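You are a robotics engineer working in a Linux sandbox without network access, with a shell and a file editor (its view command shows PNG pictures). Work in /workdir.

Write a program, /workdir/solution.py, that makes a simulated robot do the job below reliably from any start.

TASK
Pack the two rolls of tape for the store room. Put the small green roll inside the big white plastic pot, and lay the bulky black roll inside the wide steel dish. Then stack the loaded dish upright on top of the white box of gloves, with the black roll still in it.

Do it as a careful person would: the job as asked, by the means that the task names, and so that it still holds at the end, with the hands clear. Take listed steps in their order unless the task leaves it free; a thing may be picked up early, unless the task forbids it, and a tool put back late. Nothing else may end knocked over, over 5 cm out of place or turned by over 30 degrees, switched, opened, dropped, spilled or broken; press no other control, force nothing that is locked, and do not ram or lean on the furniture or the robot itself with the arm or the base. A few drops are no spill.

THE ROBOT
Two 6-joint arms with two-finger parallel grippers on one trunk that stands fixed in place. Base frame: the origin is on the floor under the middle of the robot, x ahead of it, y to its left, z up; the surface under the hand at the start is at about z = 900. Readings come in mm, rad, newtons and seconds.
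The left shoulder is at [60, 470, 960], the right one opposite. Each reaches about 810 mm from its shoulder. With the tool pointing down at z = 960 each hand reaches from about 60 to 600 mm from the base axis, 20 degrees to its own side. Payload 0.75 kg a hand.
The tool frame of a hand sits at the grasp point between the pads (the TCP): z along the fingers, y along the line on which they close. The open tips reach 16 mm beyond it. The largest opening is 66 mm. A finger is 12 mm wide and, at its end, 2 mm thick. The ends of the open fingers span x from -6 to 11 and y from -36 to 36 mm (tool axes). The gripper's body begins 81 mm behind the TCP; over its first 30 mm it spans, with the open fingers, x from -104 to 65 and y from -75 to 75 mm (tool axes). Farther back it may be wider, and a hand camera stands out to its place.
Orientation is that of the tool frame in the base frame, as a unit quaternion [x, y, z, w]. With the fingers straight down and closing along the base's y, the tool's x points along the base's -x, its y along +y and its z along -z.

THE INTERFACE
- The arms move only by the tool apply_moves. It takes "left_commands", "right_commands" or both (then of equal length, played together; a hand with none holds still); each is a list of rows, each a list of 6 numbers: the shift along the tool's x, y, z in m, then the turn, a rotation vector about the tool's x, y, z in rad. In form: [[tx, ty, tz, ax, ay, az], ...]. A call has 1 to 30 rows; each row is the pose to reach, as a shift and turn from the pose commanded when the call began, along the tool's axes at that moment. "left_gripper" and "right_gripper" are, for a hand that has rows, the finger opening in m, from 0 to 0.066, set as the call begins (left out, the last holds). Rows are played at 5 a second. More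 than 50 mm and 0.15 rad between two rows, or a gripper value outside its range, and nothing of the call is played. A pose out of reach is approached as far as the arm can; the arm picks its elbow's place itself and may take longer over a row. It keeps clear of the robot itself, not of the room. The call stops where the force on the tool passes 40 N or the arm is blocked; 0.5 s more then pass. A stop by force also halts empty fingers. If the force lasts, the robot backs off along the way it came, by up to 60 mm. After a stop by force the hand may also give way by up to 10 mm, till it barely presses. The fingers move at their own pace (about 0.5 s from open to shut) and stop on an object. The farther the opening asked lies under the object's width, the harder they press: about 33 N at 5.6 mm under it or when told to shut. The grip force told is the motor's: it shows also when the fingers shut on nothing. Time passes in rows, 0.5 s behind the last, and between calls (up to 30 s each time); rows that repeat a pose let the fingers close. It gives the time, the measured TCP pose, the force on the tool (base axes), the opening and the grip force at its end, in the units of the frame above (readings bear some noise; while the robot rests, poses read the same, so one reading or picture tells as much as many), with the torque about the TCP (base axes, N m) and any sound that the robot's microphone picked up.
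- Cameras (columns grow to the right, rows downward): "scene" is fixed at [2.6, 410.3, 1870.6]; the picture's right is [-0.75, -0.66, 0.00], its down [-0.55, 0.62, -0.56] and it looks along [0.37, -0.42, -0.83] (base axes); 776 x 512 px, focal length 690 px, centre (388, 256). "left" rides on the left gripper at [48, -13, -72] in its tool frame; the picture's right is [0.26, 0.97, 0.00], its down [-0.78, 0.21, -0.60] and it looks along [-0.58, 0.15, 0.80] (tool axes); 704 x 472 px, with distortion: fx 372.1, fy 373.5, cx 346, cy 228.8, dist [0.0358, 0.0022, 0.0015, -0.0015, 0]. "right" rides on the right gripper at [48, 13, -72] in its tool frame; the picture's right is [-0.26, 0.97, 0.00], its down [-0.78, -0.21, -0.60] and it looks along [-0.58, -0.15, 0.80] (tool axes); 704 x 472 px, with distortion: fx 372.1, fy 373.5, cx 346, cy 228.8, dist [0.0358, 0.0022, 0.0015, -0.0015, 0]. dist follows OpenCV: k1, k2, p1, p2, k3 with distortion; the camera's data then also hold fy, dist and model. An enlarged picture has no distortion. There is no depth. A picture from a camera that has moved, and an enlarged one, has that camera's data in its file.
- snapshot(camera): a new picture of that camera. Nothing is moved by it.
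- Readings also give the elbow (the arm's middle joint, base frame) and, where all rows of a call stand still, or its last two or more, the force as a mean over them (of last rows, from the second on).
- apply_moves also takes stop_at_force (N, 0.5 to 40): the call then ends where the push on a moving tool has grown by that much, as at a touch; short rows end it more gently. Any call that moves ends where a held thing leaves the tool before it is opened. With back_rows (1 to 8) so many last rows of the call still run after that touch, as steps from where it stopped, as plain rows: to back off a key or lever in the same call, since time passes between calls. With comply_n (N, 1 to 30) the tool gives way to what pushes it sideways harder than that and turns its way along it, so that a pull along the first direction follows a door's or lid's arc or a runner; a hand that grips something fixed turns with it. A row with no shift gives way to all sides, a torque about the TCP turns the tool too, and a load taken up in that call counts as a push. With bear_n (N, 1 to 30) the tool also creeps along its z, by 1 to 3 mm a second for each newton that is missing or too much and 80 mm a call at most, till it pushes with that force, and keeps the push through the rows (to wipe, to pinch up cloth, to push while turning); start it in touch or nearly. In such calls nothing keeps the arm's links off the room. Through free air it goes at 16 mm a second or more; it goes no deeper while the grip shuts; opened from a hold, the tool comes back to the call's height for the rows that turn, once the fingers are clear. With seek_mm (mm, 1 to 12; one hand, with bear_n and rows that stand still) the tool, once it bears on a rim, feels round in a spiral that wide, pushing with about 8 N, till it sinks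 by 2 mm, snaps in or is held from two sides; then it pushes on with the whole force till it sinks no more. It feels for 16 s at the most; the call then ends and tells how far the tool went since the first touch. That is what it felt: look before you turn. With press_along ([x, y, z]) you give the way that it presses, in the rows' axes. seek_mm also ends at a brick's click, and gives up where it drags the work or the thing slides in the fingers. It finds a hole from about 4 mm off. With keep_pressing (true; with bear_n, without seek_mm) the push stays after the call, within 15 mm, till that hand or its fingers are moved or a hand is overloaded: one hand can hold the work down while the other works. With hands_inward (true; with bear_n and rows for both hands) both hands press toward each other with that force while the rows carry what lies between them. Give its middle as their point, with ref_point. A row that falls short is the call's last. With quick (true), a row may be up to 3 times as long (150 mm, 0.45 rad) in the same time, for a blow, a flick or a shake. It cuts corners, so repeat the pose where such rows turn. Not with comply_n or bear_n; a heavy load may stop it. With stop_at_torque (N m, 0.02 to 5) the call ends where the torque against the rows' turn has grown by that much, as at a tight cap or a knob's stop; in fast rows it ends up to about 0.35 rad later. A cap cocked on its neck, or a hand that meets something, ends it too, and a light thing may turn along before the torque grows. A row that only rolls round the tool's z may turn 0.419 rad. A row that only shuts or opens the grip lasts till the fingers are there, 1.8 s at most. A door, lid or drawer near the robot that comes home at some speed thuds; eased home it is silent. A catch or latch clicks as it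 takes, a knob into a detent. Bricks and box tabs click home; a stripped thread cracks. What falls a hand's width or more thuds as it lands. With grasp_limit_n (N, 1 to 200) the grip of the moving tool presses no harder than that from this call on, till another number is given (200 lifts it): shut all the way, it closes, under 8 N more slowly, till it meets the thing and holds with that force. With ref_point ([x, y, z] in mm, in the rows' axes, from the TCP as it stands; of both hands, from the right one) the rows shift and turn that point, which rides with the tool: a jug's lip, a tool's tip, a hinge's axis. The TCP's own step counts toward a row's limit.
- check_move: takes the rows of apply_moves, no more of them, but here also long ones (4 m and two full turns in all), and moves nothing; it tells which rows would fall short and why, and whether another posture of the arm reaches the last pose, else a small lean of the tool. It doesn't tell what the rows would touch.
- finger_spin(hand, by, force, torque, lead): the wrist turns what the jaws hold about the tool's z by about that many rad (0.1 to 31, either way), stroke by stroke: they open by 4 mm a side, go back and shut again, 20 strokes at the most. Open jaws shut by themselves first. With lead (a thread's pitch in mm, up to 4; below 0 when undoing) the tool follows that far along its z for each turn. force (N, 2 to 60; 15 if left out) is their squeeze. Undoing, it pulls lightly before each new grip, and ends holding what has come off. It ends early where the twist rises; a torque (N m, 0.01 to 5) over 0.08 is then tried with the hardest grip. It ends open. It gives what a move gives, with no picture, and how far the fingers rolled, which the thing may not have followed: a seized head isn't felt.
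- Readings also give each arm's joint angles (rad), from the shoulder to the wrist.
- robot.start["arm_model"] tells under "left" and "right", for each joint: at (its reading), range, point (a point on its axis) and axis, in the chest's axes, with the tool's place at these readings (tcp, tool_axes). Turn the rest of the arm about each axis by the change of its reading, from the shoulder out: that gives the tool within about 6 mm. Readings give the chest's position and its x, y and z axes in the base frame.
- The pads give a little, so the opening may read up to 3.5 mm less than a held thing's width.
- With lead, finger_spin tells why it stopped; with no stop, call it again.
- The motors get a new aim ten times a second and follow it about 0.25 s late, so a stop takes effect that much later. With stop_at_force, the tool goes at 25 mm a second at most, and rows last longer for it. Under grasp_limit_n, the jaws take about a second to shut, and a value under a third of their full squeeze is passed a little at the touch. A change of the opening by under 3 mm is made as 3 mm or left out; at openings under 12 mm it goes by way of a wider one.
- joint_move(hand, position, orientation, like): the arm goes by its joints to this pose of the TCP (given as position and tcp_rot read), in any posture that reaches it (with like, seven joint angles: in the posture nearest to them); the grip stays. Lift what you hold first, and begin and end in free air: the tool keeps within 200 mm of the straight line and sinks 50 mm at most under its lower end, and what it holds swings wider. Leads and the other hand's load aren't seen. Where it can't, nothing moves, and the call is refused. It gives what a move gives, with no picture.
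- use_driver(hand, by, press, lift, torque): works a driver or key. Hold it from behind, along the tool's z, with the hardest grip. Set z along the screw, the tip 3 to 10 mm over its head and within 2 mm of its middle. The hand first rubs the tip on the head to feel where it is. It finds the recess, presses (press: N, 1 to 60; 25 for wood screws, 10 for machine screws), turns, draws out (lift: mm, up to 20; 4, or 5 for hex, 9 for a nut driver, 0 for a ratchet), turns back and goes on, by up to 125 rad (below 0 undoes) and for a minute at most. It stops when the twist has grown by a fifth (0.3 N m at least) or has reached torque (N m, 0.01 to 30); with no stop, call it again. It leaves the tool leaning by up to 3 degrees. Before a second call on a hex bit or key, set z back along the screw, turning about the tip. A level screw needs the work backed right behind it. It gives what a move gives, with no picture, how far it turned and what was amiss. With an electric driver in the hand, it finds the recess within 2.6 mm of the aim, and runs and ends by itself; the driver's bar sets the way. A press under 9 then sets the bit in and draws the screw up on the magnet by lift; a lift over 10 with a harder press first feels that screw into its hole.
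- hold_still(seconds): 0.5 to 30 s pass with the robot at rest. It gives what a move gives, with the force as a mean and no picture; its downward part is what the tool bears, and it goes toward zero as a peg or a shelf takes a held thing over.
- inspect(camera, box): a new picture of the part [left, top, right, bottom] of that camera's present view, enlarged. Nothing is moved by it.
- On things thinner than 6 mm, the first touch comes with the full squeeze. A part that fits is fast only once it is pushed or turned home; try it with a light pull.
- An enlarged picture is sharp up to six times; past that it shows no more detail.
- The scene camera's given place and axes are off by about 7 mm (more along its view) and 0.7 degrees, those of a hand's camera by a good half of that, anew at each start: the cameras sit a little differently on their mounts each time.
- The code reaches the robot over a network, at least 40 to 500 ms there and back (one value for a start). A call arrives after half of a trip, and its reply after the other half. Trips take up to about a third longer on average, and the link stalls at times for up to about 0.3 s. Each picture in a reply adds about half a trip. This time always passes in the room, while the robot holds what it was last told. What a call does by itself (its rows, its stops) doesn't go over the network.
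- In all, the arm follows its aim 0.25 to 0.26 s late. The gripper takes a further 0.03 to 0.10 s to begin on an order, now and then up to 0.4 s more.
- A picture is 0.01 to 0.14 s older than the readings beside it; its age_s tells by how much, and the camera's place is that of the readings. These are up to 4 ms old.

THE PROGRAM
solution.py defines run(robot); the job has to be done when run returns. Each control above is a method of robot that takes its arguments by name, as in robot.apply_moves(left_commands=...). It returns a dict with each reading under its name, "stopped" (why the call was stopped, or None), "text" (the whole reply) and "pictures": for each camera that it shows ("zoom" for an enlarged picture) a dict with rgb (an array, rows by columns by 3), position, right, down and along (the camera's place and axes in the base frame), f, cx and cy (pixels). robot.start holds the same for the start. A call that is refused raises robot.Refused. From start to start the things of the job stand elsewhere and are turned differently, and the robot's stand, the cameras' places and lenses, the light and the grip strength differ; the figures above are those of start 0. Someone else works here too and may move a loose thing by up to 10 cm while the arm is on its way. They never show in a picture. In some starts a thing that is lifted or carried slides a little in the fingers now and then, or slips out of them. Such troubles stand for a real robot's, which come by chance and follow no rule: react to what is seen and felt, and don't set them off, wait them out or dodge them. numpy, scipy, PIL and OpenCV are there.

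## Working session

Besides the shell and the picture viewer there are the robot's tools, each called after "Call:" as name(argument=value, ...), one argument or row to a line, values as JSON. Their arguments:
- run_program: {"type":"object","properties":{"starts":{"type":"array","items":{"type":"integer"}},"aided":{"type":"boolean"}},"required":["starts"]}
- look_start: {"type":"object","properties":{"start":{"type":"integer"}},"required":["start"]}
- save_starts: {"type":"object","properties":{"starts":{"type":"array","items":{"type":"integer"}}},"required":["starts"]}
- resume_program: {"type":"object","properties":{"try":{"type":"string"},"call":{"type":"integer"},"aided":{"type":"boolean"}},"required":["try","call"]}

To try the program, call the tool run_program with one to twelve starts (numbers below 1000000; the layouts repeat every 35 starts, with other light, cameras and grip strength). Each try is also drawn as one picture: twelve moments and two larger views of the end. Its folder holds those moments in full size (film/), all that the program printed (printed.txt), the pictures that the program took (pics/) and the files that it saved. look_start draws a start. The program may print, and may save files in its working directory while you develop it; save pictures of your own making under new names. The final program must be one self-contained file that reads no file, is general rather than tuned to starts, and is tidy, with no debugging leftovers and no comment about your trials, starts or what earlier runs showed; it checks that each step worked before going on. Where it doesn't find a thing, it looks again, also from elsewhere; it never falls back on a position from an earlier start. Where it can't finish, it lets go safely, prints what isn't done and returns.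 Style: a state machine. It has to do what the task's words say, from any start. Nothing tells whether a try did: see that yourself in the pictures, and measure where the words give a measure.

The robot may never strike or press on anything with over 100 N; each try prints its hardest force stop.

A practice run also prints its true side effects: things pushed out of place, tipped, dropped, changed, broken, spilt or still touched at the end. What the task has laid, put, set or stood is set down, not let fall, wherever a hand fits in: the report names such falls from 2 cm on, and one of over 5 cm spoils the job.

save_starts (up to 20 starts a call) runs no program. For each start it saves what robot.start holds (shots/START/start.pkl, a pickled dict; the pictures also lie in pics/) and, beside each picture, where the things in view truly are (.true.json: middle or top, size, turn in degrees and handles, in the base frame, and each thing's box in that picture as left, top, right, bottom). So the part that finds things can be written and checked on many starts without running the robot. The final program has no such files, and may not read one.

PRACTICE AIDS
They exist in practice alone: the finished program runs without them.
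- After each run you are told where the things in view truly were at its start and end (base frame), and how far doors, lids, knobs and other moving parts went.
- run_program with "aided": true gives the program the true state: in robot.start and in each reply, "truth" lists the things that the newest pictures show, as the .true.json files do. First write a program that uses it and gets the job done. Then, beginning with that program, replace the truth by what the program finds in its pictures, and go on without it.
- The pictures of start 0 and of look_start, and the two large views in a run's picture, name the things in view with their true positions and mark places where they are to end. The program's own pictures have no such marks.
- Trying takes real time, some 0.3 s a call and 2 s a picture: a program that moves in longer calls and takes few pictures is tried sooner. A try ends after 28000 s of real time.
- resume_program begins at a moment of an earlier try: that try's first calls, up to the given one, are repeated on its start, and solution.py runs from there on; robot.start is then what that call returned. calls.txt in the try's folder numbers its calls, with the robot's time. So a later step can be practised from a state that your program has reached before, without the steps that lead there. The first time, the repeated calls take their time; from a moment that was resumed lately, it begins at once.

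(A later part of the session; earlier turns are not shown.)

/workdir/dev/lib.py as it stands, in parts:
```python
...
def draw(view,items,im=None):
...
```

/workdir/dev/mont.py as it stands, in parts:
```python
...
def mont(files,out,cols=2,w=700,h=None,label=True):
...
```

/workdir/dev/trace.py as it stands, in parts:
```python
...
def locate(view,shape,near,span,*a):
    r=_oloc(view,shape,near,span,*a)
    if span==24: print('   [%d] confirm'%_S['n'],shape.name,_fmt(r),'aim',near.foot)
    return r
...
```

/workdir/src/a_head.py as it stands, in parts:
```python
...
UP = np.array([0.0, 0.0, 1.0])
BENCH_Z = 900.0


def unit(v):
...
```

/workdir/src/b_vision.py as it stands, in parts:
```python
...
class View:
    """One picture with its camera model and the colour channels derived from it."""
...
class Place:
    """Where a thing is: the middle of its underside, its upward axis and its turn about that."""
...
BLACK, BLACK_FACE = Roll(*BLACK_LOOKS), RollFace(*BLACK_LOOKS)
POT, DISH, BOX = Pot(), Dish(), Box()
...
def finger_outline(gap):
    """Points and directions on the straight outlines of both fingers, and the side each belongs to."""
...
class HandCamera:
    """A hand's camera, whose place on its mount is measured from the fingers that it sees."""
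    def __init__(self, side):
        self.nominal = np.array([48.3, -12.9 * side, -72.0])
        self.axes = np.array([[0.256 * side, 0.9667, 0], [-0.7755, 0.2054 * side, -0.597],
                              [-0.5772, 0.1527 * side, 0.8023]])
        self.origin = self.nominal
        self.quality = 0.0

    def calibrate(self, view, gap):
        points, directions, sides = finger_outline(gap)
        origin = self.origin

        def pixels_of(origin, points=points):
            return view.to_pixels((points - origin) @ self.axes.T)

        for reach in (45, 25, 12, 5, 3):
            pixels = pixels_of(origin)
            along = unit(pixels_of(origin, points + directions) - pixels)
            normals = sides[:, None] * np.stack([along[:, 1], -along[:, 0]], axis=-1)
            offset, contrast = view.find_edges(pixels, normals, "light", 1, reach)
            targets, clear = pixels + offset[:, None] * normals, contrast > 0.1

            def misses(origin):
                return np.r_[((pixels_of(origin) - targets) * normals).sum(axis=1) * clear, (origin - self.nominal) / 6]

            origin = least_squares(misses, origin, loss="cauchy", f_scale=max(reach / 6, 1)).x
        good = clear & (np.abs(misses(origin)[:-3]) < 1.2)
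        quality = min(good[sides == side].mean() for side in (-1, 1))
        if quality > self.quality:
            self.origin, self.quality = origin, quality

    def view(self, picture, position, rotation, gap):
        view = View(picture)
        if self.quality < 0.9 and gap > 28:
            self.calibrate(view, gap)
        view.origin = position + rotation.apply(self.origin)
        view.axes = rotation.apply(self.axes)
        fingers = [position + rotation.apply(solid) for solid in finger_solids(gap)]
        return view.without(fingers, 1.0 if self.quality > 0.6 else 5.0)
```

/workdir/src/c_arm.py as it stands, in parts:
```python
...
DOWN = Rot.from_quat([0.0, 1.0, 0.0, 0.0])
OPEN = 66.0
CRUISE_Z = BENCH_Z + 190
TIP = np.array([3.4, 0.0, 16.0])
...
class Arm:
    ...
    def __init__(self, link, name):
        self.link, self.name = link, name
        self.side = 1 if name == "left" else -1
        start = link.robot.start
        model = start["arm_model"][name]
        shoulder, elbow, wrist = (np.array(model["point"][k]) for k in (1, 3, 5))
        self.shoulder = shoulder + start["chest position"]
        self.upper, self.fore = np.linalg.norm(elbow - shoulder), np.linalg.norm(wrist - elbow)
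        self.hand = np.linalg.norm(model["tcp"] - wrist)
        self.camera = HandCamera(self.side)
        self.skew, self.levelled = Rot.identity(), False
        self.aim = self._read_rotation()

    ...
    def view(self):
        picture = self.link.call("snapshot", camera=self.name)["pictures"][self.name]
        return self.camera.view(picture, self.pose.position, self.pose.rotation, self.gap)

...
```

```bash
cd /workdir; ls runs; cat runs/010_start2/trace.txt; ls runs/010_start2 runs/010_start2/pics | head -80
```

```text
003_start0
004_start1
005_start1
006_start0
006_start10
006_start7
007_start2
008_start2
009_start2
010_start2
[0] t0 SURVEY green roll left 
   scene black roll [ 305.9 -318.9  900. ] tilt0.0 q0.95 s1.00  TRUE [315.0, -313.0] z900.0 t0
   scene dish [301.4 -42.4 900. ] tilt0.0 q0.87 s1.00  TRUE [311.0, -38.0] z900.0 t0
   scene box of gloves [530.7  66.6 900. ] tilt0.0 q0.83 s1.00  TRUE [540.0, 70.0] z900.0 t0
   scene pot [277.8 222.5 900. ] tilt0.0 q0.84 s1.00  TRUE [289.0, 227.0] z900.0 t0
   scene green roll [425.  303.4 900. ] tilt0.0 q0.98 s1.00  TRUE [435.0, 306.0] z900.0 t0
[7] t2 PREVIEW green roll left 
   [9] hand pot [299.1 208.2 896.7] tilt2.2 q0.82 s1.00 near [277.8 222.5 900. ]  TRUE [289.0, 227.0] z900.0 t0
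   shift [11.4 -8.  -5.2]
[10] t15 PICK green roll left 
   [13] hand green roll [437.1 301.7 899.4] tilt0.5 q0.97 s1.00 near [436.4 295.4 894.8]  TRUE [435.0, 306.0] z900.0 t0
   [16] hand green roll None near [435.8 302.6 899.2]  TRUE [405.0, 243.0] z900.0 t0
While putting the green roll inside the pot: the left hand does not see the green roll where it was.
[16] t26 RECOVER green roll left 
   gap 66.1 grip 0 [414.4 317.9 967.7]
[19] t32 SURVEY green roll left 
   scene green roll [406.1 232.4 894.8] tilt0.0 q0.99 s0.80  TRUE [405.0, 243.0] z900.0 t0
[23] t37 PREVIEW green roll left 
   [25] hand pot [279.4 215.9 900.2] tilt1.4 q0.84 s0.97 near [289.2 214.5 894.8]  TRUE [289.0, 227.0] z900.0 t0
   shift [ 8.6 -4.4  1. ]
[26] t43 PICK green roll left 
   [29] hand green roll [409.3 238.5 899.5] tilt1.4 q0.97 s1.00 near [403.3 236.  901. ]  TRUE [405.0, 243.0] z900.0 t0
   [32] hand green roll [403.6 237.4 898.1] tilt0.2 q0.99 s0.87 near [404.6 238.  899.1]  TRUE [405.0, 243.0] z900.0 t0
   [38] last green roll [403.6 237.5 898.2] tilt0.1 q1.00 s0.77 d [ 0.1  0.3 -0. ]
   feel False 935:5.1/6 926:-0.2/6 921:-0.4/6 xy [0.4 0.7]
   gap 13.3 grip 32 [420.7 256.6 920.4]
   hold gap 13.3 [418.2 256.8 941.1]  TRUE [404.0, 246.0] z920.0 t2  TRUE [289.0, 227.0] z900.0 t0
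[44] t66 CARRY green roll left Stance(azimuth=60, side=1, pitch=12)
   hold gap 13.3 [ 296.8  218.9 1094.9]  TRUE [288.0, 209.0] z1063.0 t13  TRUE [289.0, 227.0] z900.0 t0
[47] t71 AIM green roll left 
   [48] confirm pot [285.5 215.8 900. ] tilt0.0 q0.56 s0.24 aim [286.4 218.1 901. ]
   [52] confirm pot [284.3 217.6 900.1] tilt0.1 q0.73 s0.27 aim [285.5 215.8 901. ]
[52] t75 SET_DOWN green roll left Stance(azimuth=60, side=1, pitch=0)
   feel False 1073:-2.6/6 1063:0.5/6 1053:-1.5/5 1043:1.6/5 1021:2.6/5 1001:5.3/7 985:-0.6/5 975:0.2/6 969:-0.2/6 965:0.1/7 961:0.2/6 xy [-0.5 -0.6]
   hold gap 13.3 [291.3 223.1 961.7]  TRUE [281.0, 213.0] z931.0 t12  TRUE [289.0, 227.0] z900.0 t0
   gap 21.3 grip 0 [291.5 223.6 960.6]
[66] t96 CHECK green roll left 
   [68] hand pot [278.7 216.1 899.9] tilt1.6 q0.72 s1.00 near [284.3 217.6 901. ]  TRUE [289.0, 227.0] z900.0 t0
[70] t99 SURVEY green roll left 
[72] t103 PREVIEW black roll right 
   [74] hand dish [309.8 -45.6 913.6] tilt0.6 q0.99 s0.88 near [310.  -46.8 901. ]  TRUE [311.0, -38.0] z900.0 t0
   shift [ 7.9 -1.1 13.4]
[75] t108 PICK black roll right 
   [78] hand black roll [ 311.3 -315.5  915.6] tilt1.4 q0.96 s0.98 near [ 313.8 -319.9  913.4]  TRUE [315.0, -313.0] z900.0 t0
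   [81] hand black roll [ 315.2 -319.7  904.3] tilt2.9 q0.62 s0.48 near [ 314.  -311.   914.3]  TRUE [315.0, -313.0] z900.0 t0
   [86] last black roll [ 317.7 -316.3  902.5] tilt0.1 q0.36 s0.45 d [-0.8 -0.9 -0.1]
   feel False 970:5.0/6 961:0.0/7 942:-0.4/7 xy [ 0.2 -0.5]
   gap 18.5 grip 32 [ 366.9 -313.1  941. ]
   hold gap 18.5 [ 363.5 -314.1  963.7]  TRUE [314.0, -312.0] z921.0 t2  TRUE [311.0, -38.0] z900.0 t0
[92] t133 CARRY black roll right Stance(azimuth=0, side=-1, pitch=0)
   hold gap 18.5 [ 347.4  -73.5 1029.8]  TRUE [311.0, -37.0] z983.0 t3  TRUE [311.0, -38.0] z900.0 t0
[95] t138 AIM black roll right 
   [96] confirm dish [325.6 -50.4 913.4] tilt0.0 q0.29 s0.12 aim [309.3 -43.5 913.4]
   [102] confirm dish [310.4 -53.1 913.4] tilt0.0 q0.19 s0.10 aim [309.3 -43.5 913.4]
[107] t147 SET_DOWN black roll right Stance(azimuth=315, side=-1, pitch=0)
   feel True 1006:1.4/5 997:1.3/4 991:-0.8/4 985:0.9/3 980:0.8/1 976:1.2/3 973:3.7/-4 970:1.4/-0 967:4.5/4 964:2.3/4 961:0.7/-3 958:1.4/3 955:1.2/3 952:2.0/15 xy [0.2 0.8]
   hold gap 18.5 [345.6 -74.  954.4]  TRUE [309.0, -37.0] z914.0 t0  TRUE [311.0, -38.0] z900.0 t0
   gap 30.4 grip 0 [344.9 -73.7 954.5]
[124] t168 CHECK black roll right 
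   [127] hand black roll [314.4 -41.1 926.2] tilt3.0 q0.68 s1.00 near [309.3 -43.5 927.4]  TRUE [309.0, -38.0] z914.0 t0
   [127] hand dish [325.1 -36.  902.3] tilt3.4 q0.99 s0.47 near [313.9 -40.6 912.2]  TRUE [311.0, -38.0] z900.0 t0
[127] t171 PICK black roll right 
   scene black roll [305.3 -41.  923.1] tilt0.0 q0.86 s0.79  TRUE [309.0, -38.0] z914.0 t0
   [130] hand black roll [312.3 -43.  912.6] tilt0.1 q1.00 s1.00 near [305.3 -41.  923.1]  TRUE [309.0, -38.0] z914.0 t0
While laying the black roll inside the dish: the black roll is out of reach.
[130] t174 RECOVER black roll right 
[131] t177 SURVEY black roll right 
[133] t181 PREVIEW black roll right 
   [135] hand black roll [312.6 -43.  913. ] tilt0.2 q0.99 s1.00 near [312.3 -43.5 912.4]  TRUE [309.0, -38.0] z914.0 t0
   [135] hand dish [315.  -44.3 898.2] tilt2.4 q0.93 s0.53 near [312.6 -43.  899. ]  TRUE [311.0, -38.0] z900.0 t0
   shift [13.   6.6  0.7]
[136] t186 CHECK black roll right 
   [138] hand black roll [311.8 -35.9 915.8] tilt2.2 q1.00 s1.00 near [310.4 -33.4 910.4]  TRUE [309.0, -38.0] z914.0 t0
   [138] hand dish [314.1 -35.7 900.9] tilt1.0 q0.95 s0.48 near [311.8 -35.3 901.8]  TRUE [311.0, -38.0] z900.0 t0
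[138] t188 SURVEY black roll right 
[140] t191 PREVIEW dish left 
   [142] hand box of gloves [539.2  63.4 902.4] tilt1.7 q0.93 s0.83 near [543.7  73.2 900.7]  TRUE [540.0, 70.0] z900.0 t0
   shift [ 1.6 -3.6  0.8]
[143] t197 PICK dish left 
   [146] zoom black roll [282.5 -61.  900.8] tilt0.0 q0.11 s0.13
   [146] search black roll none
   [147] zoom dish [304.3 -59.2 900.8] tilt0.0 q0.49 s0.39
   [147] search dish none
   [148] hand black roll [294.4 -47.9 914.1] tilt2.0 q0.99 s1.00 near [299.  -43.6 910.6]  TRUE [309.0, -38.0] z914.0 t0
   [148] hand dish [295.8 -48.1 900.8] tilt2.8 q1.00 s0.65 near [293.9 -48.1 900.1]  TRUE [311.0, -38.0] z900.0 t0
   [151] hand black roll [299.9 -47.4 915. ] tilt0.4 q0.99 s0.47 near [303.1 -46.7 916.4]  TRUE [309.0, -38.0] z914.0 t0
   [151] hand dish [302.1 -47.4 901.7] tilt0.5 q0.97 s0.23 near [299.9 -47.5 901. ]  TRUE [311.0, -38.0] z900.0 t0
While stacking the loaded dish on the box of gloves: the left hand does not see the dish where it was.
[151] t205 RECOVER dish left 
   gap 66.1 grip 0 [227.8   5.5 998.2]
[154] t211 SURVEY dish left 
[157] t217 PREVIEW dish left 
   [160] hand box of gloves [545.9  64.8 904. ] tilt2.9 q0.90 s0.82 near [532.3  63.  900.8]  TRUE [540.0, 70.0] z900.0 t0
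   shift [ 4.1 -0.6  2.3]
[161] t226 PICK dish left 
   [163] search pot none
   [164] hand black roll [298.3 -47.6 917. ] tilt2.1 q0.99 s1.00 near [301.6 -40.6 912.1]  TRUE [309.0, -38.0] z914.0 t0
   [164] hand dish [300.4 -47.8 903.3] tilt1.6 q0.96 s0.45 near [297.8 -47.7 903. ]  TRUE [311.0, -38.0] z900.0 t0
   [167] hand black roll [309.8 -44.6 915.1] tilt0.7 q1.00 s0.82 near [303.4 -48.3 916.3]  TRUE [309.0, -38.0] z914.0 t0
   [167] hand dish [316.3 -41.6 903.8] tilt2.6 q0.73 s0.19 near [309.7 -44.5 901.1]  TRUE [311.0, -38.0] z900.0 t0
While stacking the loaded dish on the box of gloves: the left hand does not see the dish where it was.
[167] t235 RECOVER dish left 
   gap 66.1 grip 0 [324.2  41.5 988.1]
[170] t240 SURVEY dish left 
[174] t250 PREVIEW dish left 
   [177] hand box of gloves [539.8  64.8 903.3] tilt2.2 q0.97 s0.80 near [534.8  66.  902.3]  TRUE [540.0, 70.0] z900.0 t0
   shift [ 0.4 -1.7  2.6]
[178] t260 PICK dish left 
   [181] search black roll none
   [182] zoom dish [306.4 -58.7 902.6] tilt0.0 q0.44 s0.24
   [183] zoom dish [ 358.  -575.2  902.6] tilt0.0 q0.26 s0.20
   [183] search dish none
   [184] hand black roll [291.9 -46.2 911.4] tilt2.7 q0.99 s1.00 near [297.8 -41.6 912.4]  TRUE [309.0, -38.0] z914.0 t0
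   [184] hand dish [293.  -46.3 898.4] tilt3.6 q0.94 s0.61 near [291.2 -46.2 897.4]  TRUE [311.0, -38.0] z900.0 t0
   [187] hand black roll [305.4 -45.5 918.2] tilt0.6 q0.99 s0.81 near [303.9 -45.7 915.4]  TRUE [309.0, -38.0] z914.0 t0
   [187] hand dish [311.6 -40.7 903.3] tilt2.4 q0.47 s0.18 near [305.5 -45.6 904.2]  TRUE [311.0, -38.0] z900.0 t0
While stacking the loaded dish on the box of gloves: the left hand does not see the dish where it was.
[187] t279 RECOVER dish left 
   gap 66.1 grip 0 [257.9  34.4 991.5]
[190] t285 SURVEY dish left 
[193] t293 PREVIEW dish left 
   [195] hand box of gloves [543.4  65.6 904.2] tilt2.6 q0.89 s0.79 near [531.1  64.9 902.6]  TRUE [540.0, 70.0] z900.0 t0
   shift [ 3.2 -1.9 -0.5]
[196] t298 PICK dish left 
   [198] search black roll none
   [199] zoom dish [300.9 -57.5 899.5] tilt0.0 q0.42 s0.26
   [199] search dish none
   [200] hand black roll [295.8 -46.4 912.4] tilt1.6 q1.00 s1.00 near [300.6 -41.9 909.2]  TRUE [309.0, -38.0] z914.0 t0
   [200] hand dish [297.1 -46.5 899.5] tilt2.7 q0.97 s0.59 near [295.4 -46.4 898.4]  TRUE [311.0, -38.0] z900.0 t0
   [203] hand black roll [306.2 -45.6 917.9] tilt0.9 q0.98 s0.44 near [304.6 -45.3 915.2]  TRUE [309.0, -38.0] z914.0 t0
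   [203] hand dish [309.2 -45.7 904.6] tilt0.9 q1.00 s0.24 near [306.4 -45.6 903.9]  TRUE [311.0, -38.0] z900.0 t0
While stacking the loaded dish on the box of gloves: the left hand does not see the dish where it was.
[203] t306 RECOVER dish left 
   gap 66.1 grip 0 [265.1  37.5 995.4]
[206] t312 SURVEY dish left 
[209] t318 PREVIEW dish left 
   [211] hand box of gloves [543.7  66.4 904.1] tilt2.8 q0.87 s0.79 near [533.8  64.7 899.5]  TRUE [540.0, 70.0] z900.0 t0
   shift [ 3.4 -2.1 -0.6]
[212] t323 PICK dish left 
   [215] zoom black roll [235.   10.  899.4] tilt0.0 q0.11 s0.24
   [215] search black roll none
   [216] zoom dish [307.5 -58.2 899.4] tilt0.0 q0.50 s0.25
   [217] zoom dish [ 359.1 -575.3  899.4] tilt0.0 q0.26 s0.20
   [217] search dish none
   [218] hand black roll [295.7 -47.1 912.6] tilt1.7 q1.00 s1.00 near [300.8 -42.1 909.1]  TRUE [309.0, -38.0] z914.0 t0
   [218] hand dish [297.  -47.3 899.8] tilt2.6 q0.96 s0.62 near [295.3 -47.2 898.6]  TRUE [311.0, -38.0] z900.0 t0
   [221] hand black roll [305.7 -45.4 918. ] tilt0.7 q1.00 s0.45 near [304.2 -45.7 915.3]  TRUE [309.0, -38.0] z914.0 t0
   [221] hand dish [308.9 -45.7 904.4] tilt0.9 q1.00 s0.24 near [305.9 -45.4 904. ]  TRUE [311.0, -38.0] z900.0 t0
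While stacking the loaded dish on the box of gloves: the left hand does not see the dish where it was.
[221] t332 RECOVER dish left 
   gap 66.1 grip 0 [265.3  36.8 995.5]
[224] t338 SURVEY dish left 
[227] t344 PREVIEW dish left 
   [229] hand box of gloves [542.4  65.7 904. ] tilt2.5 q0.93 s0.81 near [534.   64.5 899.4]  TRUE [540.0, 70.0] z900.0 t0
   shift [ 2.2 -3.5  1.6]
[230] t350 PICK dish left 
   [232] search black roll none
   scene dish [306.4 -59.3 901.6] tilt0.0 q0.67 s0.35  TRUE [311.0, -38.0] z900.0 t0
   [233] hand black roll [296.7 -48.8 914.2] tilt1.7 q1.00 s1.00 near [299.6 -43.5 911.3]  TRUE [309.0, -38.0] z914.0 t0
   [233] hand dish [298.1 -48.9 901.1] tilt2.5 q0.99 s0.65 near [296.3 -48.9 900.2]  TRUE [311.0, -38.0] z900.0 t0
   [236] hand black roll [299.8 -47.1 915. ] tilt0.1 q1.00 s0.47 near [304.1 -46.8 916.3]  TRUE [309.0, -38.0] z914.0 t0
   [236] hand dish [301.7 -47.3 902.1] tilt0.5 q0.93 s0.22 near [299.8 -47.1 901. ]  TRUE [311.0, -38.0] z900.0 t0
While stacking the loaded dish on the box of gloves: the left hand does not see the dish where it was.
[236] t357 RECOVER dish left 
   gap 66.1 grip 0 [229.8   6.9 996.2]
[239] t363 SURVEY dish left 
   scene dish [304.9 -44.9 901.6] tilt0.0 q0.97 s0.71  TRUE [311.0, -38.0] z900.0 t0
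[242] t369 PREVIEW dish left 
   [245] hand box of gloves [545.   65.5 903.6] tilt2.8 q0.89 s0.84 near [532.9  63.1 901.6]  TRUE [540.0, 70.0] z900.0 t0
   shift [ 3.3 -0.4  2.4]
[246] t378 PICK dish left 
   [249] zoom pot [258.7 215.5 902.4] tilt0.0 q0.37 s0.39
   [249] search pot none
   [250] hand black roll [299.6 -47.6 916.4] tilt1.9 q1.00 s1.00 near [300.7 -40.4 912.1]  TRUE [309.0, -38.0] z914.0 t0
   [250] hand dish [302.  -47.7 902.4] tilt1.5 q0.96 s0.41 near [299.2 -47.7 902.4]  TRUE [311.0, -38.0] z900.0 t0
   [253] hand black roll [298.8 -47.6 915.4] tilt1.5 q1.00 s0.88 near [303.9 -48.6 916.2]  TRUE [309.0, -38.0] z914.0 t0
   [253] hand dish [299.6 -39.7 905.4] tilt5.3 q0.62 s0.21 near [298.5 -47.8 901.4]  TRUE [311.0, -38.0] z900.0 t0
While stacking the loaded dish on the box of gloves: the left hand does not see the dish where it was.
[253] t387 RECOVER dish left 
   gap 66.1 grip 0 [ 239.2   15.9 1001.9]
[256] t392 SURVEY dish left 
Not done: stacking the loaded dish on the box of gloves.
runs/010_start2:
calls.txt
film
film.png
pics
printed.txt
solution.py
trace.txt

runs/010_start2/pics:
000_left.json
000_left.png
000_right.json
000_right.png
000_scene.json
000_scene.png
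002_scene.json
002_scene.png
003_zoom.json
003_zoom.png
004_zoom.json
004_zoom.png
005_zoom.json
005_zoom.png
006_zoom.json
006_zoom.png
008_zoom.json
008_zoom.png
011_left.json
011_left.png
012_scene.json
012_scene.png
014_scene.json
014_scene.png
015_left.json
015_left.png
019_left.json
019_left.png
027_scene.json
027_scene.png
028_zoom.json
028_zoom.png
031_left.json
031_left.png
032_scene.json
032_scene.png
034_scene.json
034_scene.png
035_left.json
035_left.png
039_left.json
039_left.png
046_left.json
046_left.png
053_scene.json
053_scene.png
054_scene.json
054_scene.png
056_scene.json
056_scene.png
057_left.json
057_left.png
061_left.json
061_left.png
076_scene.json
076_scene.png
081_left.json
081_left.png
083_left.json
083_left.png
086_scene.json
086_scene.png
088_right.json
088_right.png
089_scene.json
089_scene.png
091_scene.json
091_scene.png
092_right.json
092_right.png
```

```bash
cd /workdir; cat dev/lib.py dev/mont.py; cat runs/010_start2/pics/088_right.json; ls runs/010_start2/pics | grep right.png; sed -n 80,100p runs/010_start2/calls.txt | cut -c1-220
```

```text
import pickle,json,sys,glob,time
sys.path.insert(0,'/workdir/dev')
exec(''.join(open(f).read() for f in sorted(glob.glob('/workdir/src/[ab]_*.py'))))
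from mont import mont
np.set_printoptions(suppress=True,precision=1,linewidth=200)
NAMES=dict(green='insulating tape',pot='waste water pot',black='duct tape',dish='steel parts dish',box='box of nitrile gloves')
SH=dict(green=GREEN,pot=POT,black=BLACK,dish=DISH,box=BOX)
def truth(things):
    T={t['name']:t for t in things}
    return {k:Place(np.array([*T[v]['centre'][:2],T[v]['foot_top_z'][0]]),UP,T[v]['yaw'] if k=='box' else 0) for k,v in NAMES.items() if v in T}
def draw(view,items,im=None):
    if im is None:
        im=np.ascontiguousarray((255*(view.rgb[...,::-1]/255)**0.8).astype(np.uint8)); im[view.usable<.5,0]+=40
    for sh,pl,col in items:
        if pl is None: continue
        for e in visible_edges(view,sh,pl):
            for u in view.project(pl.rotation.apply(e.points)+pl.foot):
                if abs(u).max()<3000: cv2.circle(im,(int(u[0]*16+8)-8,int(u[1]*16+8)-8),12,col,-1,cv2.LINE_AA,4)
        u=view.project(pl.at(sh.height))
        if abs(u).max()<3000: cv2.putText(im,'%.2f'%pl.quality,(int(u[0])-15,int(u[1])),0,0.5,(0,255,255),1)
    return im
import sys,cv2,numpy as np
def mont(files,out,cols=2,w=700,h=None,label=True):
    ims=[]
    for f in files:
        i=cv2.imread(f) if isinstance(f,str) else f
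        if h is None: h=int(w*i.shape[0]/i.shape[1])
        s=min(w/i.shape[1],h/i.shape[0]); i=cv2.resize(i,(int(i.shape[1]*s),int(i.shape[0]*s)),interpolation=cv2.INTER_AREA if s<1 else cv2.INTER_CUBIC)
        c=np.zeros((h,w,3),np.uint8); c[:i.shape[0],:i.shape[1]]=i
        if label and isinstance(f,str): cv2.putText(c,'/'.join(f.split('/')[-3::2])[-30:],(3,12),0,0.4,(0,255,255),1)
        ims.append(c)
    while len(ims)%cols: ims.append(np.zeros_like(ims[0]))
    cv2.imwrite(out,np.vstack([np.hstack(ims[i:i+cols]) for i in range(0,len(ims),cols)]))
if __name__=='__main__':
    mont(sys.argv[4:],sys.argv[1],int(sys.argv[2]),int(sys.argv[3]))
{"position": [287.8, -2.8, 1190.5], "right": [0.9614, -0.2623, 0.0832], "down": [-0.2741, -0.8859, 0.3744], "along": [-0.0246, -0.3827, -0.9235], "f": 372.1, "cx": 346.0, "cy": 228.8, "fy": 373.5, "dist": [0.0358, 0.0022, 0.0015, -0.0015, 0], "model": "radial", "age_s": 0.045}000_right.png
088_right.png
092_right.png
096_right.png
102_right.png
113_right.png
119_right.png
146_right.png
150_right.png
155_right.png
158_right.png
80 119.5 s apply_moves
81 119.6 s snapshot
82 121.4 s apply_moves
83 122.4 s apply_moves
84 123.4 s apply_moves
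85 124.3 s apply_moves
86 124.4 s snapshot
87 125.9 s apply_moves
88 127.2 s apply_moves
89 128.8 s apply_moves
90 130.8 s apply_moves
91 132.9 s apply_moves
92 133.0 s snapshot
93 133.1 s snapshot
94 137.7 s apply_moves
95 137.8 s snapshot
96 137.8 s snapshot
97 138.0 s snapshot
98 139.4 s apply_moves
99 140.3 s apply_moves
100 141.5 s apply_moves
```

```bash
cd /workdir; cat > dev/r1.py <<'EOF'
# replay hand pictures: r1.py run side shape file...
import sys; sys.path.insert(0,'/workdir/dev')
from lib import *
def load(run,name):
    d=json.load(open(f'/workdir/runs/{run}/pics/{name}.json')); d['rgb']=cv2.imread(f'/workdir/runs/{run}/pics/{name}.png')[...,::-1].copy(); return d
def tool_of(pic,side):
    c=HandCamera(side); A=np.array([pic['right'],pic['down'],pic['along']])
    R=Rot.align_vectors(A,c.axes)[0]; return np.array(pic['position'])-R.apply(c.nominal),R
if __name__=='__main__':
    run='010_start2'; cam=HandCamera(-1); ims=[]
    for n,sh,near in [('000_right',None,None),('088_right',DISH,[310,-45,900]),('092_right',BLACK,[313,-317,900]),('096_right',BLACK,[313,-317,900]),('096_right',BLACK_FACE,[313,-317,900]),('146_right',BLACK_FACE,[313,-41,914]),('150_right',BLACK_FACE,[313,-41,914])]:
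        pic=load(run,n); p,R=tool_of(pic,-1)
        c2=HandCamera(-1); c2.view(pic,p,R,66.0)
        v=cam.view(pic,p,R,66.0); print(n,p,cam.origin,cam.quality,'fresh',c2.origin,c2.quality)
        if sh:
            f=locate(v,sh,Place(np.array(near,float),UP),30,12,5); print('   ',f.foot,f.tilt,f.quality,f.seen,f.up*57)
            ims.append(draw(v,[(sh,f,(0,0,255))]))
    mont(ims,'view/a.png',2,704)
EOF
python dev/r1.py
```

```text
000_right [ 302.8 -470.7 1155.9] [ 53.7  12.5 -80.6] 1.0 fresh [ 53.7  12.5 -80.6] 1.0
088_right [ 286.3  -33.8 1108.5] [ 53.7  12.5 -80.6] 1.0 fresh [ 60.1   9.8 -94.9] 0.2
    [316.  -49.2 895.7] 0.49230623573114324 0.9927536231884058 0.9583333333333334 [-0.2  0.4 57. ]
092_right [ 317.9 -257.5 1122.4] [ 53.7  12.5 -80.6] 1.0 fresh [ 48.3  12.9 -72. ] 0.0
    [ 314.9 -325.7  899.1] 1.9686758753442157 0.9601769911504425 1.0 [ 0.6  1.9 57. ]
096_right [ 365.  -308.2 1006.5] [ 53.7  12.5 -80.6] 1.0 fresh [ 53.7  12.4 -80.5] 0.5
    [ 317.  -319.2  898.3] 2.308870539018645 0.9845944454795436 0.5277777777777778 [ 0.6  2.2 57. ]
096_right [ 365.  -308.2 1006.5] [ 53.7  12.5 -80.6] 1.0 fresh [ 53.7  12.4 -80.5] 0.5
    [ 317.2 -319.1  898.4] 1.956051727951882 0.9777656265451938 0.5486111111111112 [ 0.4  1.9 57. ]
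146_right [ 273.9  -77.7 1113.8] [ 53.7  12.5 -80.6] 1.0 fresh [ 53.7  12.4 -80.5] 0.8
    [315.4 -50.9 909.8] 2.260505064761896 1.0 1.0 [-0.4  2.2 57. ]
150_right [ 311.9 -120.4 1130.6] [ 53.7  12.5 -80.6] 1.0 fresh [ 53.7  12.5 -80.5] 0.7666666666666667
    [314.7 -49.1 906.9] 1.8808227297370637 1.0 1.0 [-0.3  1.8 57. ]
```

View /workdir/view/a.png

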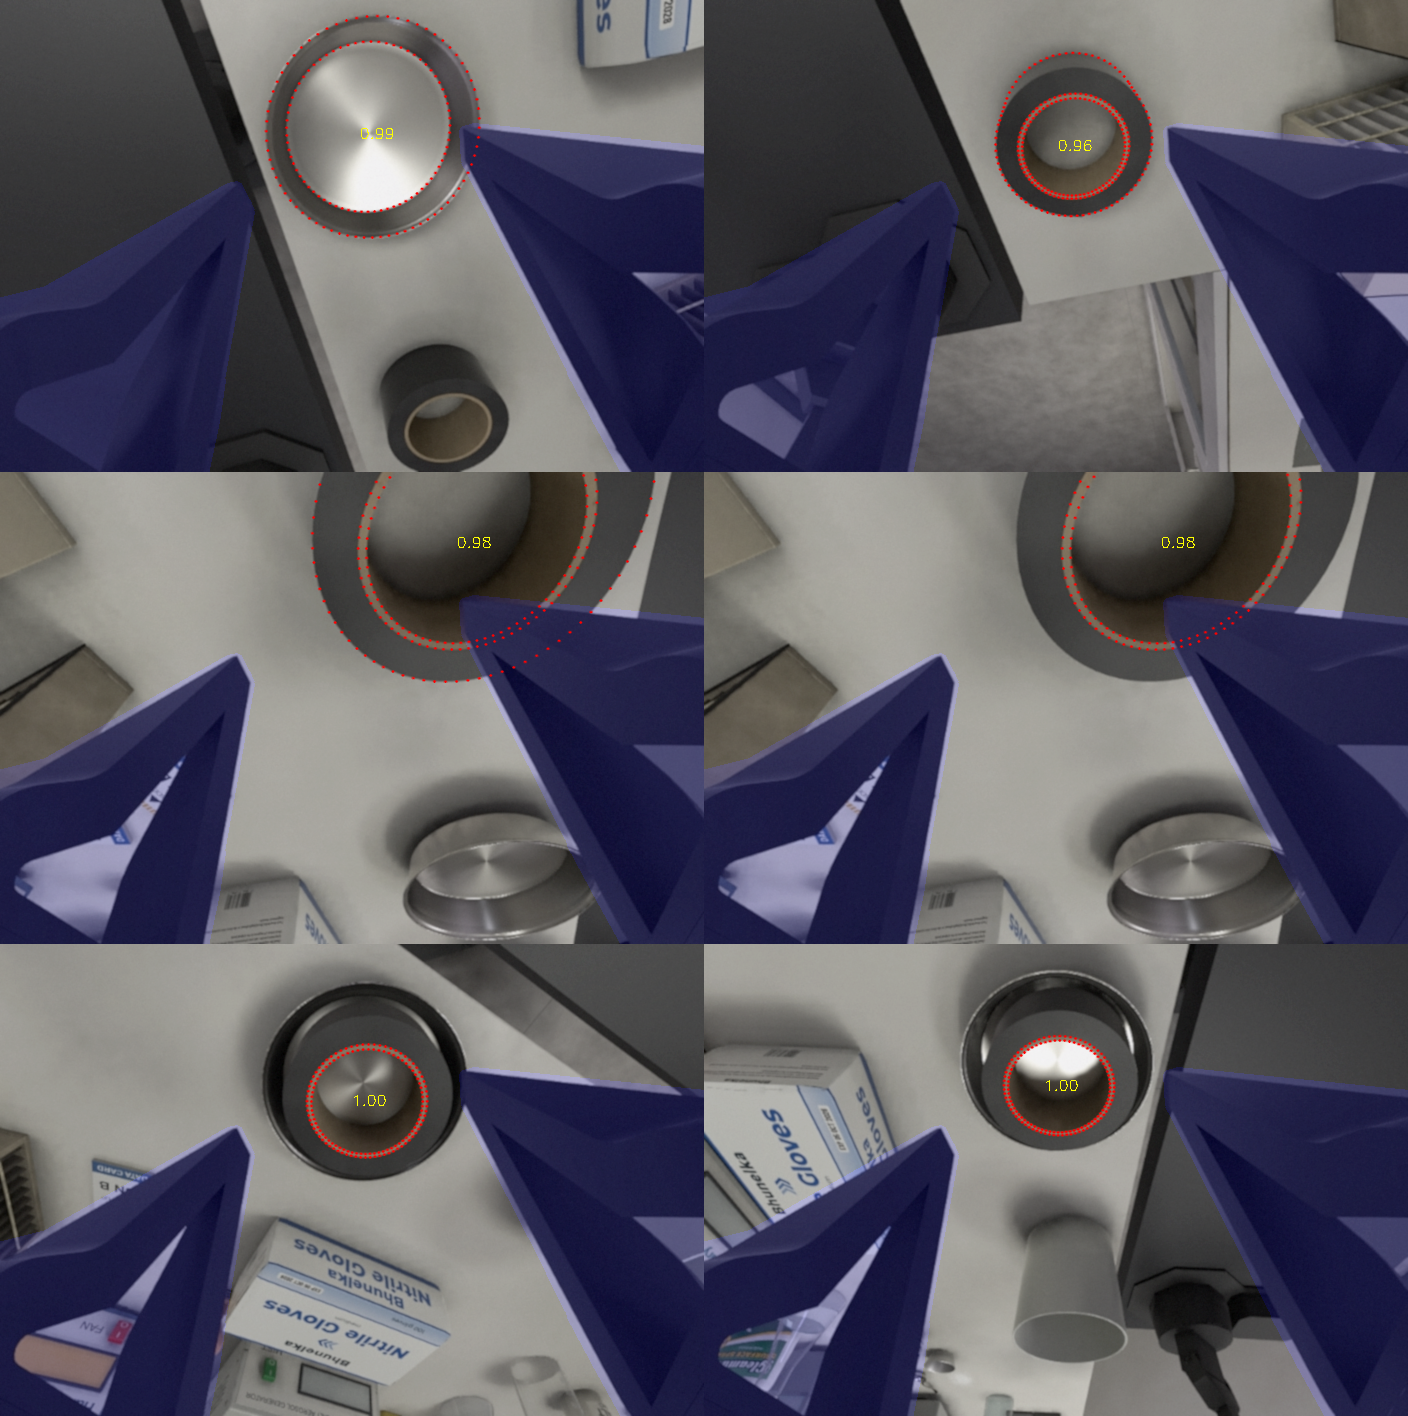

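```bash
cd /workdir; cat > dev/c1.py <<'EOF'
import sys; sys.path.insert(0,'/workdir/dev')
from lib import *
ims=[]
for s in range(35):
    st=pickle.load(open(f'shots/{s}/start.pkl','rb')); out=[]
    for name,side in (('left',1),('right',-1)):
        c=HandCamera(side); c.calibrate(View(st['pictures'][name]),st[name+'_finger_gap'])
        out.append('%s q%.2f'%(c.origin-c.nominal,c.quality))
        if c.quality<.8: ims.append(np.ascontiguousarray(st['pictures'][name]['rgb'][...,::-1]))
    print(s,*out)
if ims: mont(ims,'view/a.png',3,500)
EOF
python dev/c1.py
```

```text
0 [ 0.2 -2.  -3.2] q1.00 [-0.8  2.5 -2.3] q1.00
1 [-5.7  3.   4.7] q0.93 [-6.  -0.1  3.4] q0.97
2 [ 5.4  0.3 -3.2] q0.93 [ 5.5 -0.4 -8.7] q1.00
3 [8.4 1.7 0.6] q0.70 [ 0.2 -1.  -0.8] q1.00
4 [5.3 1.1 3.2] q0.97 [-6.3 -1.2  4.3] q0.50
5 [-5.6  1.9  3.3] q0.97 [-1.6 -0.  -2.7] q0.80
6 [-0.1  0.3 -1.9] q0.93 [-2.7 -0.7 10.7] q0.43
7 [ 1.5 -4.4  3.5] q1.00 [-1.7  0.1  3.3] q0.47
8 [ 3.3 -3.2 -8. ] q1.00 [-3.4  1.7  3.4] q0.50
9 [-1.2  0.5  0.1] q1.00 [-1.8  1.9  0.2] q0.60
10 [ 0.5 -0.4 -2.7] q1.00 [-1.7 -2.3 -1.6] q0.50
11 [-1.8 -1.3  0.2] q0.73 [ 3.6  1.9 -5.4] q0.80
12 [-6.7  0.6  1.7] q1.00 [-1.1  0.3 -4.9] q0.40
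13 [-2.5 -0.6  1.9] q0.40 [ 3.2  0.9 -6.2] q1.00
14 [ 1.4  4.3 -1.3] q1.00 [1.6 3.7 0.7] q0.87
15 [0.  1.3 6.9] q0.97 [0.7 0.6 0.6] q0.67
16 [ 3.2 -3.5 -2.2] q1.00 [-4.7 -3.2  1. ] q0.57
17 [2.7 1.4 1.3] q0.93 [ 3.4  1.4 -5.1] q0.87
18 [1.  3.1 4.4] q1.00 [-0.6  3.6 -8.2] q0.50
19 [2.6 0.2 0.7] q1.00 [ 6.5  3.1 -3.8] q0.97
20 [-3.6 -3.8  4.9] q1.00 [-3.4 -0.7  3.5] q0.90
21 [-1.4 -4.2 -5.8] q1.00 [ 0.1  1.8 -2.4] q0.40
22 [1.7 1.7 1.8] q0.50 [ 0.   5.6 -6.2] q0.17
23 [-2.  -3.7  0.2] q1.00 [ 0.9  0.1 -1.5] q0.97
24 [2.6 1.5 0.5] q0.80 [-0.1 -2.3  1.6] q0.47
25 [-1.2  3.   2.3] q1.00 [-0.2  0.6  0.3] q0.60
26 [-1.1 -1.5 -2.2] q0.97 [ 2.4  0.5 -4.7] q0.47
27 [ 2.2 -5.9 -0.2] q1.00 [ 3.9 -5.4 -2.4] q0.87
28 [-3.  -0.2 -3.6] q1.00 [ 1.  -0.3 -4.4] q0.57
29 [-0.7 -1.7 -2.2] q0.47 [-2.5  2.1  0.2] q0.53
30 [ 3.2 -0.3 -7.7] q1.00 [-0.8 -2.9  1.5] q0.93
31 [ 3.6 -0.9 -1.7] q0.83 [-2.  -1.5  4.1] q0.37
32 [-3.3  2.3  1.6] q0.90 [-3.9  1.8 -5.6] q0.37
33 [-0.5 -0.7 -2.9] q0.90 [ 0.9 -2.4  0.9] q0.53
34 [-0.   0.8  2. ] q0.83 [ 3.3  1.7 -2. ] q1.00
```

```bash
cd /workdir; python - <<'EOF'
import re
def sub(path,a,b,n=1):
    s=open(path).read(); assert s.count(a)>=1,(path,a); open(path,'w').write(s.replace(a,b,n))
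v='src/b_vision.py'
sub(v,'''        self.origin = self.nominal
        self.quality = 0.0

    def calibrate(self, view, gap):
        points, directions, sides = finger_outline(gap)
        origin = self.origin
''','''        self.origin, self.quality = self.nominal, 0.3
        self.brightest = 0

    @property
    def measured(self):
        return self.quality > 0.8

    def calibrate(self, picture):
        """The open fingers are dark, so they stand out in the brightest that each pixel has shown so far."""
        self.brightest = np.maximum(self.brightest, picture["rgb"])
        view = View({**picture, "rgb": self.brightest})
        points, directions, sides = finger_outline(OPEN)
        origin = self.nominal
''')
sub(v,'''        if quality > self.quality:
            self.origin''','''        if quality > self.quality and np.linalg.norm(origin - self.nominal) < 15:
            self.origin''')
sub(v,'''        view = View(picture)
        if self.quality < 0.9 and gap > 28:
            self.calibrate(view, gap)
''','''        if self.quality < 0.95 and gap > OPEN - 0.6:
            self.calibrate(picture)
        view = View(picture)
''')
sub(v,"1.0 if self.quality > 0.6 else 5.0","1.0 if self.measured else 5.0")
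sub('src/a_head.py',"BENCH_Z = 900.0\n","BENCH_Z = 900.0\nOPEN = 66.0\n")
sub('src/a_head.py',"\n\n\n\ndef yaw","\n\n\ndef yaw")
c='src/c_arm.py'
sub(c,"OPEN = 66.0\n","")
sub(c,"        self.camera = HandCamera(self.side)\n","        self.camera = HandCamera(self.side)\n        self.camera.calibrate(start[\"pictures\"][name])\n")
EOF
cat > dev/c2.py <<'EOF'
import sys; sys.path.insert(0,'/workdir/dev')
from r1 import *
import os
for run in sorted(os.listdir('runs'))[3:]:
  for name,side in (('left',1),('right',-1)):
    c=HandCamera(side); out=[]
    fs=sorted(glob.glob(f'runs/{run}/pics/*_{name}.png'))[:3]
    for f in fs:
        pic=load(run,os.path.basename(f)[:-4]); c.calibrate(pic); out.append('%s q%.2f'%(c.origin-c.nominal,c.quality))
    print(run,name,*out)
EOF
python dev/c2.py
```

```text
006_start0 left [ 0.1 -2.  -3. ] q1.00 [ 0.1 -2.  -3. ] q1.00 [ 0.1 -2.  -3. ] q1.00
006_start0 right [-0.8  2.5 -2.1] q1.00 [-0.8  2.5 -2.1] q1.00 [-0.8  2.5 -2.1] q1.00
006_start10 left [ 0.5 -0.4 -2.7] q1.00 [ 0.5 -0.4 -2.7] q1.00 [ 0.5 -0.4 -2.7] q1.00
006_start10 right [-1.7 -2.3 -1.6] q0.50 [-1.7 -2.3 -1.7] q1.00 [-1.7 -2.3 -1.7] q1.00
006_start7 left [ 1.4 -4.4  3.7] q1.00 [ 1.4 -4.4  3.7] q1.00 [ 1.4 -4.4  3.7] q1.00
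006_start7 right [-1.8  0.1  3.5] q0.47 [-1.7  0.1  3.7] q1.00 [-1.7  0.1  3.7] q1.00
007_start2 left [ 5.3  0.3 -3. ] q0.93 [ 5.3  0.3 -3. ] q1.00 [ 5.3  0.3 -3. ] q1.00
007_start2 right [ 5.4 -0.4 -8.6] q1.00
008_start2 left [ 5.3  0.3 -3. ] q0.93 [ 5.3  0.3 -3. ] q1.00 [ 5.3  0.3 -3. ] q1.00
008_start2 right [ 5.4 -0.4 -8.6] q1.00 [ 5.4 -0.4 -8.6] q1.00 [ 5.4 -0.4 -8.6] q1.00
009_start2 left [ 5.3  0.3 -3. ] q0.93 [ 5.3  0.3 -3. ] q0.93 [ 5.3  0.3 -3.1] q1.00
009_start2 right [ 5.4 -0.4 -8.6] q1.00 [ 5.4 -0.4 -8.6] q1.00 [ 5.4 -0.4 -8.6] q1.00
010_start2 left [ 5.3  0.3 -3. ] q0.93 [ 5.3  0.3 -3. ] q0.93 [ 5.3  0.3 -3.1] q1.00
010_start2 right [ 5.4 -0.4 -8.6] q1.00 [ 5.4 -0.4 -8.6] q1.00 [ 5.4 -0.4 -8.6] q1.00
```

```bash
cd /workdir; for r in 007_start2 008_start2 009_start2; do echo == $r; cut -c1-170 runs/$r/trace.txt | head -60; done
```

```text
== 007_start2
== 008_start2
== 009_start2cut: runs/007_start2/trace.txt: No such file or directory
cut: runs/008_start2/trace.txt: No such file or directory
cut: runs/009_start2/trace.txt: No such file or directory
```

```bash
cd /workdir; for r in 007_start2 008_start2 009_start2; do echo == $r; cut -c1-150 runs/$r/printed.txt | grep -v "^   scene\|feel\|gap" | head -42; done
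```

```text
== 007_start2
  look [441.7 297.4 902.5] [-2.5  1.4 56.9] q0.97 seen1.00
  look [435.  301.5 900.6] [-0.2 -0.  57. ] q0.99 seen0.92
  want [447.6 322.3 924.6]
  look [323.2 201.9 901.1] [-1.2  1.5 57. ] q0.09 seen0.67
  look [281.9 218.8 897.4] [-0.2 -0.1 57. ] q0.07 seen0.41
Traceback (most recent call last):
  File "solution.py", line 720, in run
    g=Pose(pot.at(z)+R.apply([-5,12,0]),R); a.move(g,step=4); st(a,'in %d'%z)
                                            ~~~~~~^^^^^^^^^^
  File "solution.py", line 664, in move
    raise Blocked(stopped)
<run_path>.Blocked: stopped in row 13 (left hand): the force on the tool passed its limit at 40 N (the readings are from after the stop); the commande
== 008_start2
  look [441.7 297.4 902.5] [-2.5  1.4 56.9] q0.97 seen1.00
  look [435.  301.5 900.6] [-0.1 -0.  57. ] q0.99 seen0.92
  want [447.7 322.3 924.6]
  look [ 312.9 -322.7  899.4] [ 0.7  1.8 57. ] q0.91 seen0.97
  look [ 316.8 -316.5  900.4] [-0.1  0.1 57. ] q0.61 seen0.70
  want [ 289.8 -355.8  939.5]
  look [314.9 -39.6 897.9] [ 0.4 -0.4 57. ] q0.52 seen0.97
  look [315.4 -39.2 900.1] [-0.1 -0.6 57. ] q0.54 seen0.64
  want [272.2 -98.1 938.2]
== 009_start2
[0] t0 SURVEY green roll left 
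[7] t2 PREVIEW green roll left 
   [9] hand pot [299.1 208.1 896.9] tilt2.3 q0.89 s1.00 near [277.8 222.6 900. ]  TRUE [289.0, 227.0] z900.0 t0
   shift [11.7 -7.6 -5.1]
[10] t15 PICK green roll left 
   [13] hand green roll [437.6 302.  899.5] tilt0.7 q0.97 s1.00 near [436.7 295.8 894.9]  TRUE [435.0, 306.0] z900.0 t0
   [16] hand green roll [434.8 302.  900.5] tilt0.4 q0.94 s0.95 near [435.5 302.5 899.3]  TRUE [435.0, 306.0] z900.0 t0
[27] t40 CARRY green roll left Stance(azimuth=150, side=1, pitch=0)
   [31] confirm pot [281.7 219.4 896. ] tilt0.1 q0.89 s0.26 aim [289.4 214.9 894.9]
[31] t45 SET_DOWN green roll left Stance(azimuth=150, side=1, pitch=0)
[46] t68 CHECK green roll left 
   [49] hand pot [271.  213.9 898.8] tilt2.3 q0.76 s1.00 near [281.7 219.4 894.9]  TRUE [284.0, 230.0] z900.0 t0
[51] t73 SURVEY green roll left 
[53] t76 PREVIEW black roll right 
   [55] hand dish [311.  -45.5 910.6] tilt0.9 q0.98 s0.90 near [313.1 -50.  894.9]  TRUE [311.0, -38.0] z900.0 t0
   shift [ 9.8 -0.2 10.5]
[57] t82 PICK black roll right 
   [60] hand black roll [ 312.7 -315.3  912.6] tilt1.0 q0.96 s0.99 near [ 315.7 -319.1  910.5]  TRUE [315.0, -313.0] z900.0 t0
   [63] hand black roll None near [ 314.3 -311.8  911.6]  TRUE [311.0, -363.0] z900.0 t0
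While laying the black roll inside the dish: the right hand does not see the black roll where it was.
[63] t94 RECOVER black roll right 
While laying the black roll inside the dish: apply_moves was refused: 0.06609999999999999 is not a number from 0 to 0.066.
[64] t97 RECOVER black roll right 
While laying the black roll inside the dish: apply_moves was refused: 0.06609999999999999 is not a number from 0 to 0.066.
[65] t99 RECOVER black roll right 
While laying the black roll inside the dish: apply_moves was refused: 0.06609999999999999 is not a number from 0 to 0.066.
[66] t101 RECOVER black roll right 
While laying the black roll inside the dish: apply_moves was refused: 0.06609999999999999 is not a number from 0 to 0.066.
[67] t103 RECOVER black roll right 
While laying the black roll inside the dish: apply_moves was refused: 0.06609999999999999 is not a number from 0 to 0.066.
[68] t105 RECOVER black roll right 
While laying the black roll inside the dish: apply_moves was refused: 0.06609999999999999 is not a number from 0 to 0.066.
[69] t107 RECOVER black roll right 
While laying the black roll inside the dish: apply_moves was refused: 0.06609999999999999 is not a number from 0 to 0.066.
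[70] t109 RECOVER black roll right 
While laying the black roll inside the dish: apply_moves was refused: 0.06609999999999999 is not a number from 0 to 0.066.
[71] t112 RECOVER black roll right 
While laying the black roll inside the dish: apply_moves was refused: 0.06609999999999999 is not a number from 0 to 0.066.
[72] t114 RECOVER black roll right 
While laying the black roll inside the dish: apply_moves was refused: 0.06609999999999999 is not a number from 0 to 0.066.
[73] t116 RECOVER black roll right 
While laying the black roll inside the dish: apply_moves was refused: 0.06609999999999999 is not a number from 0 to 0.066.
```

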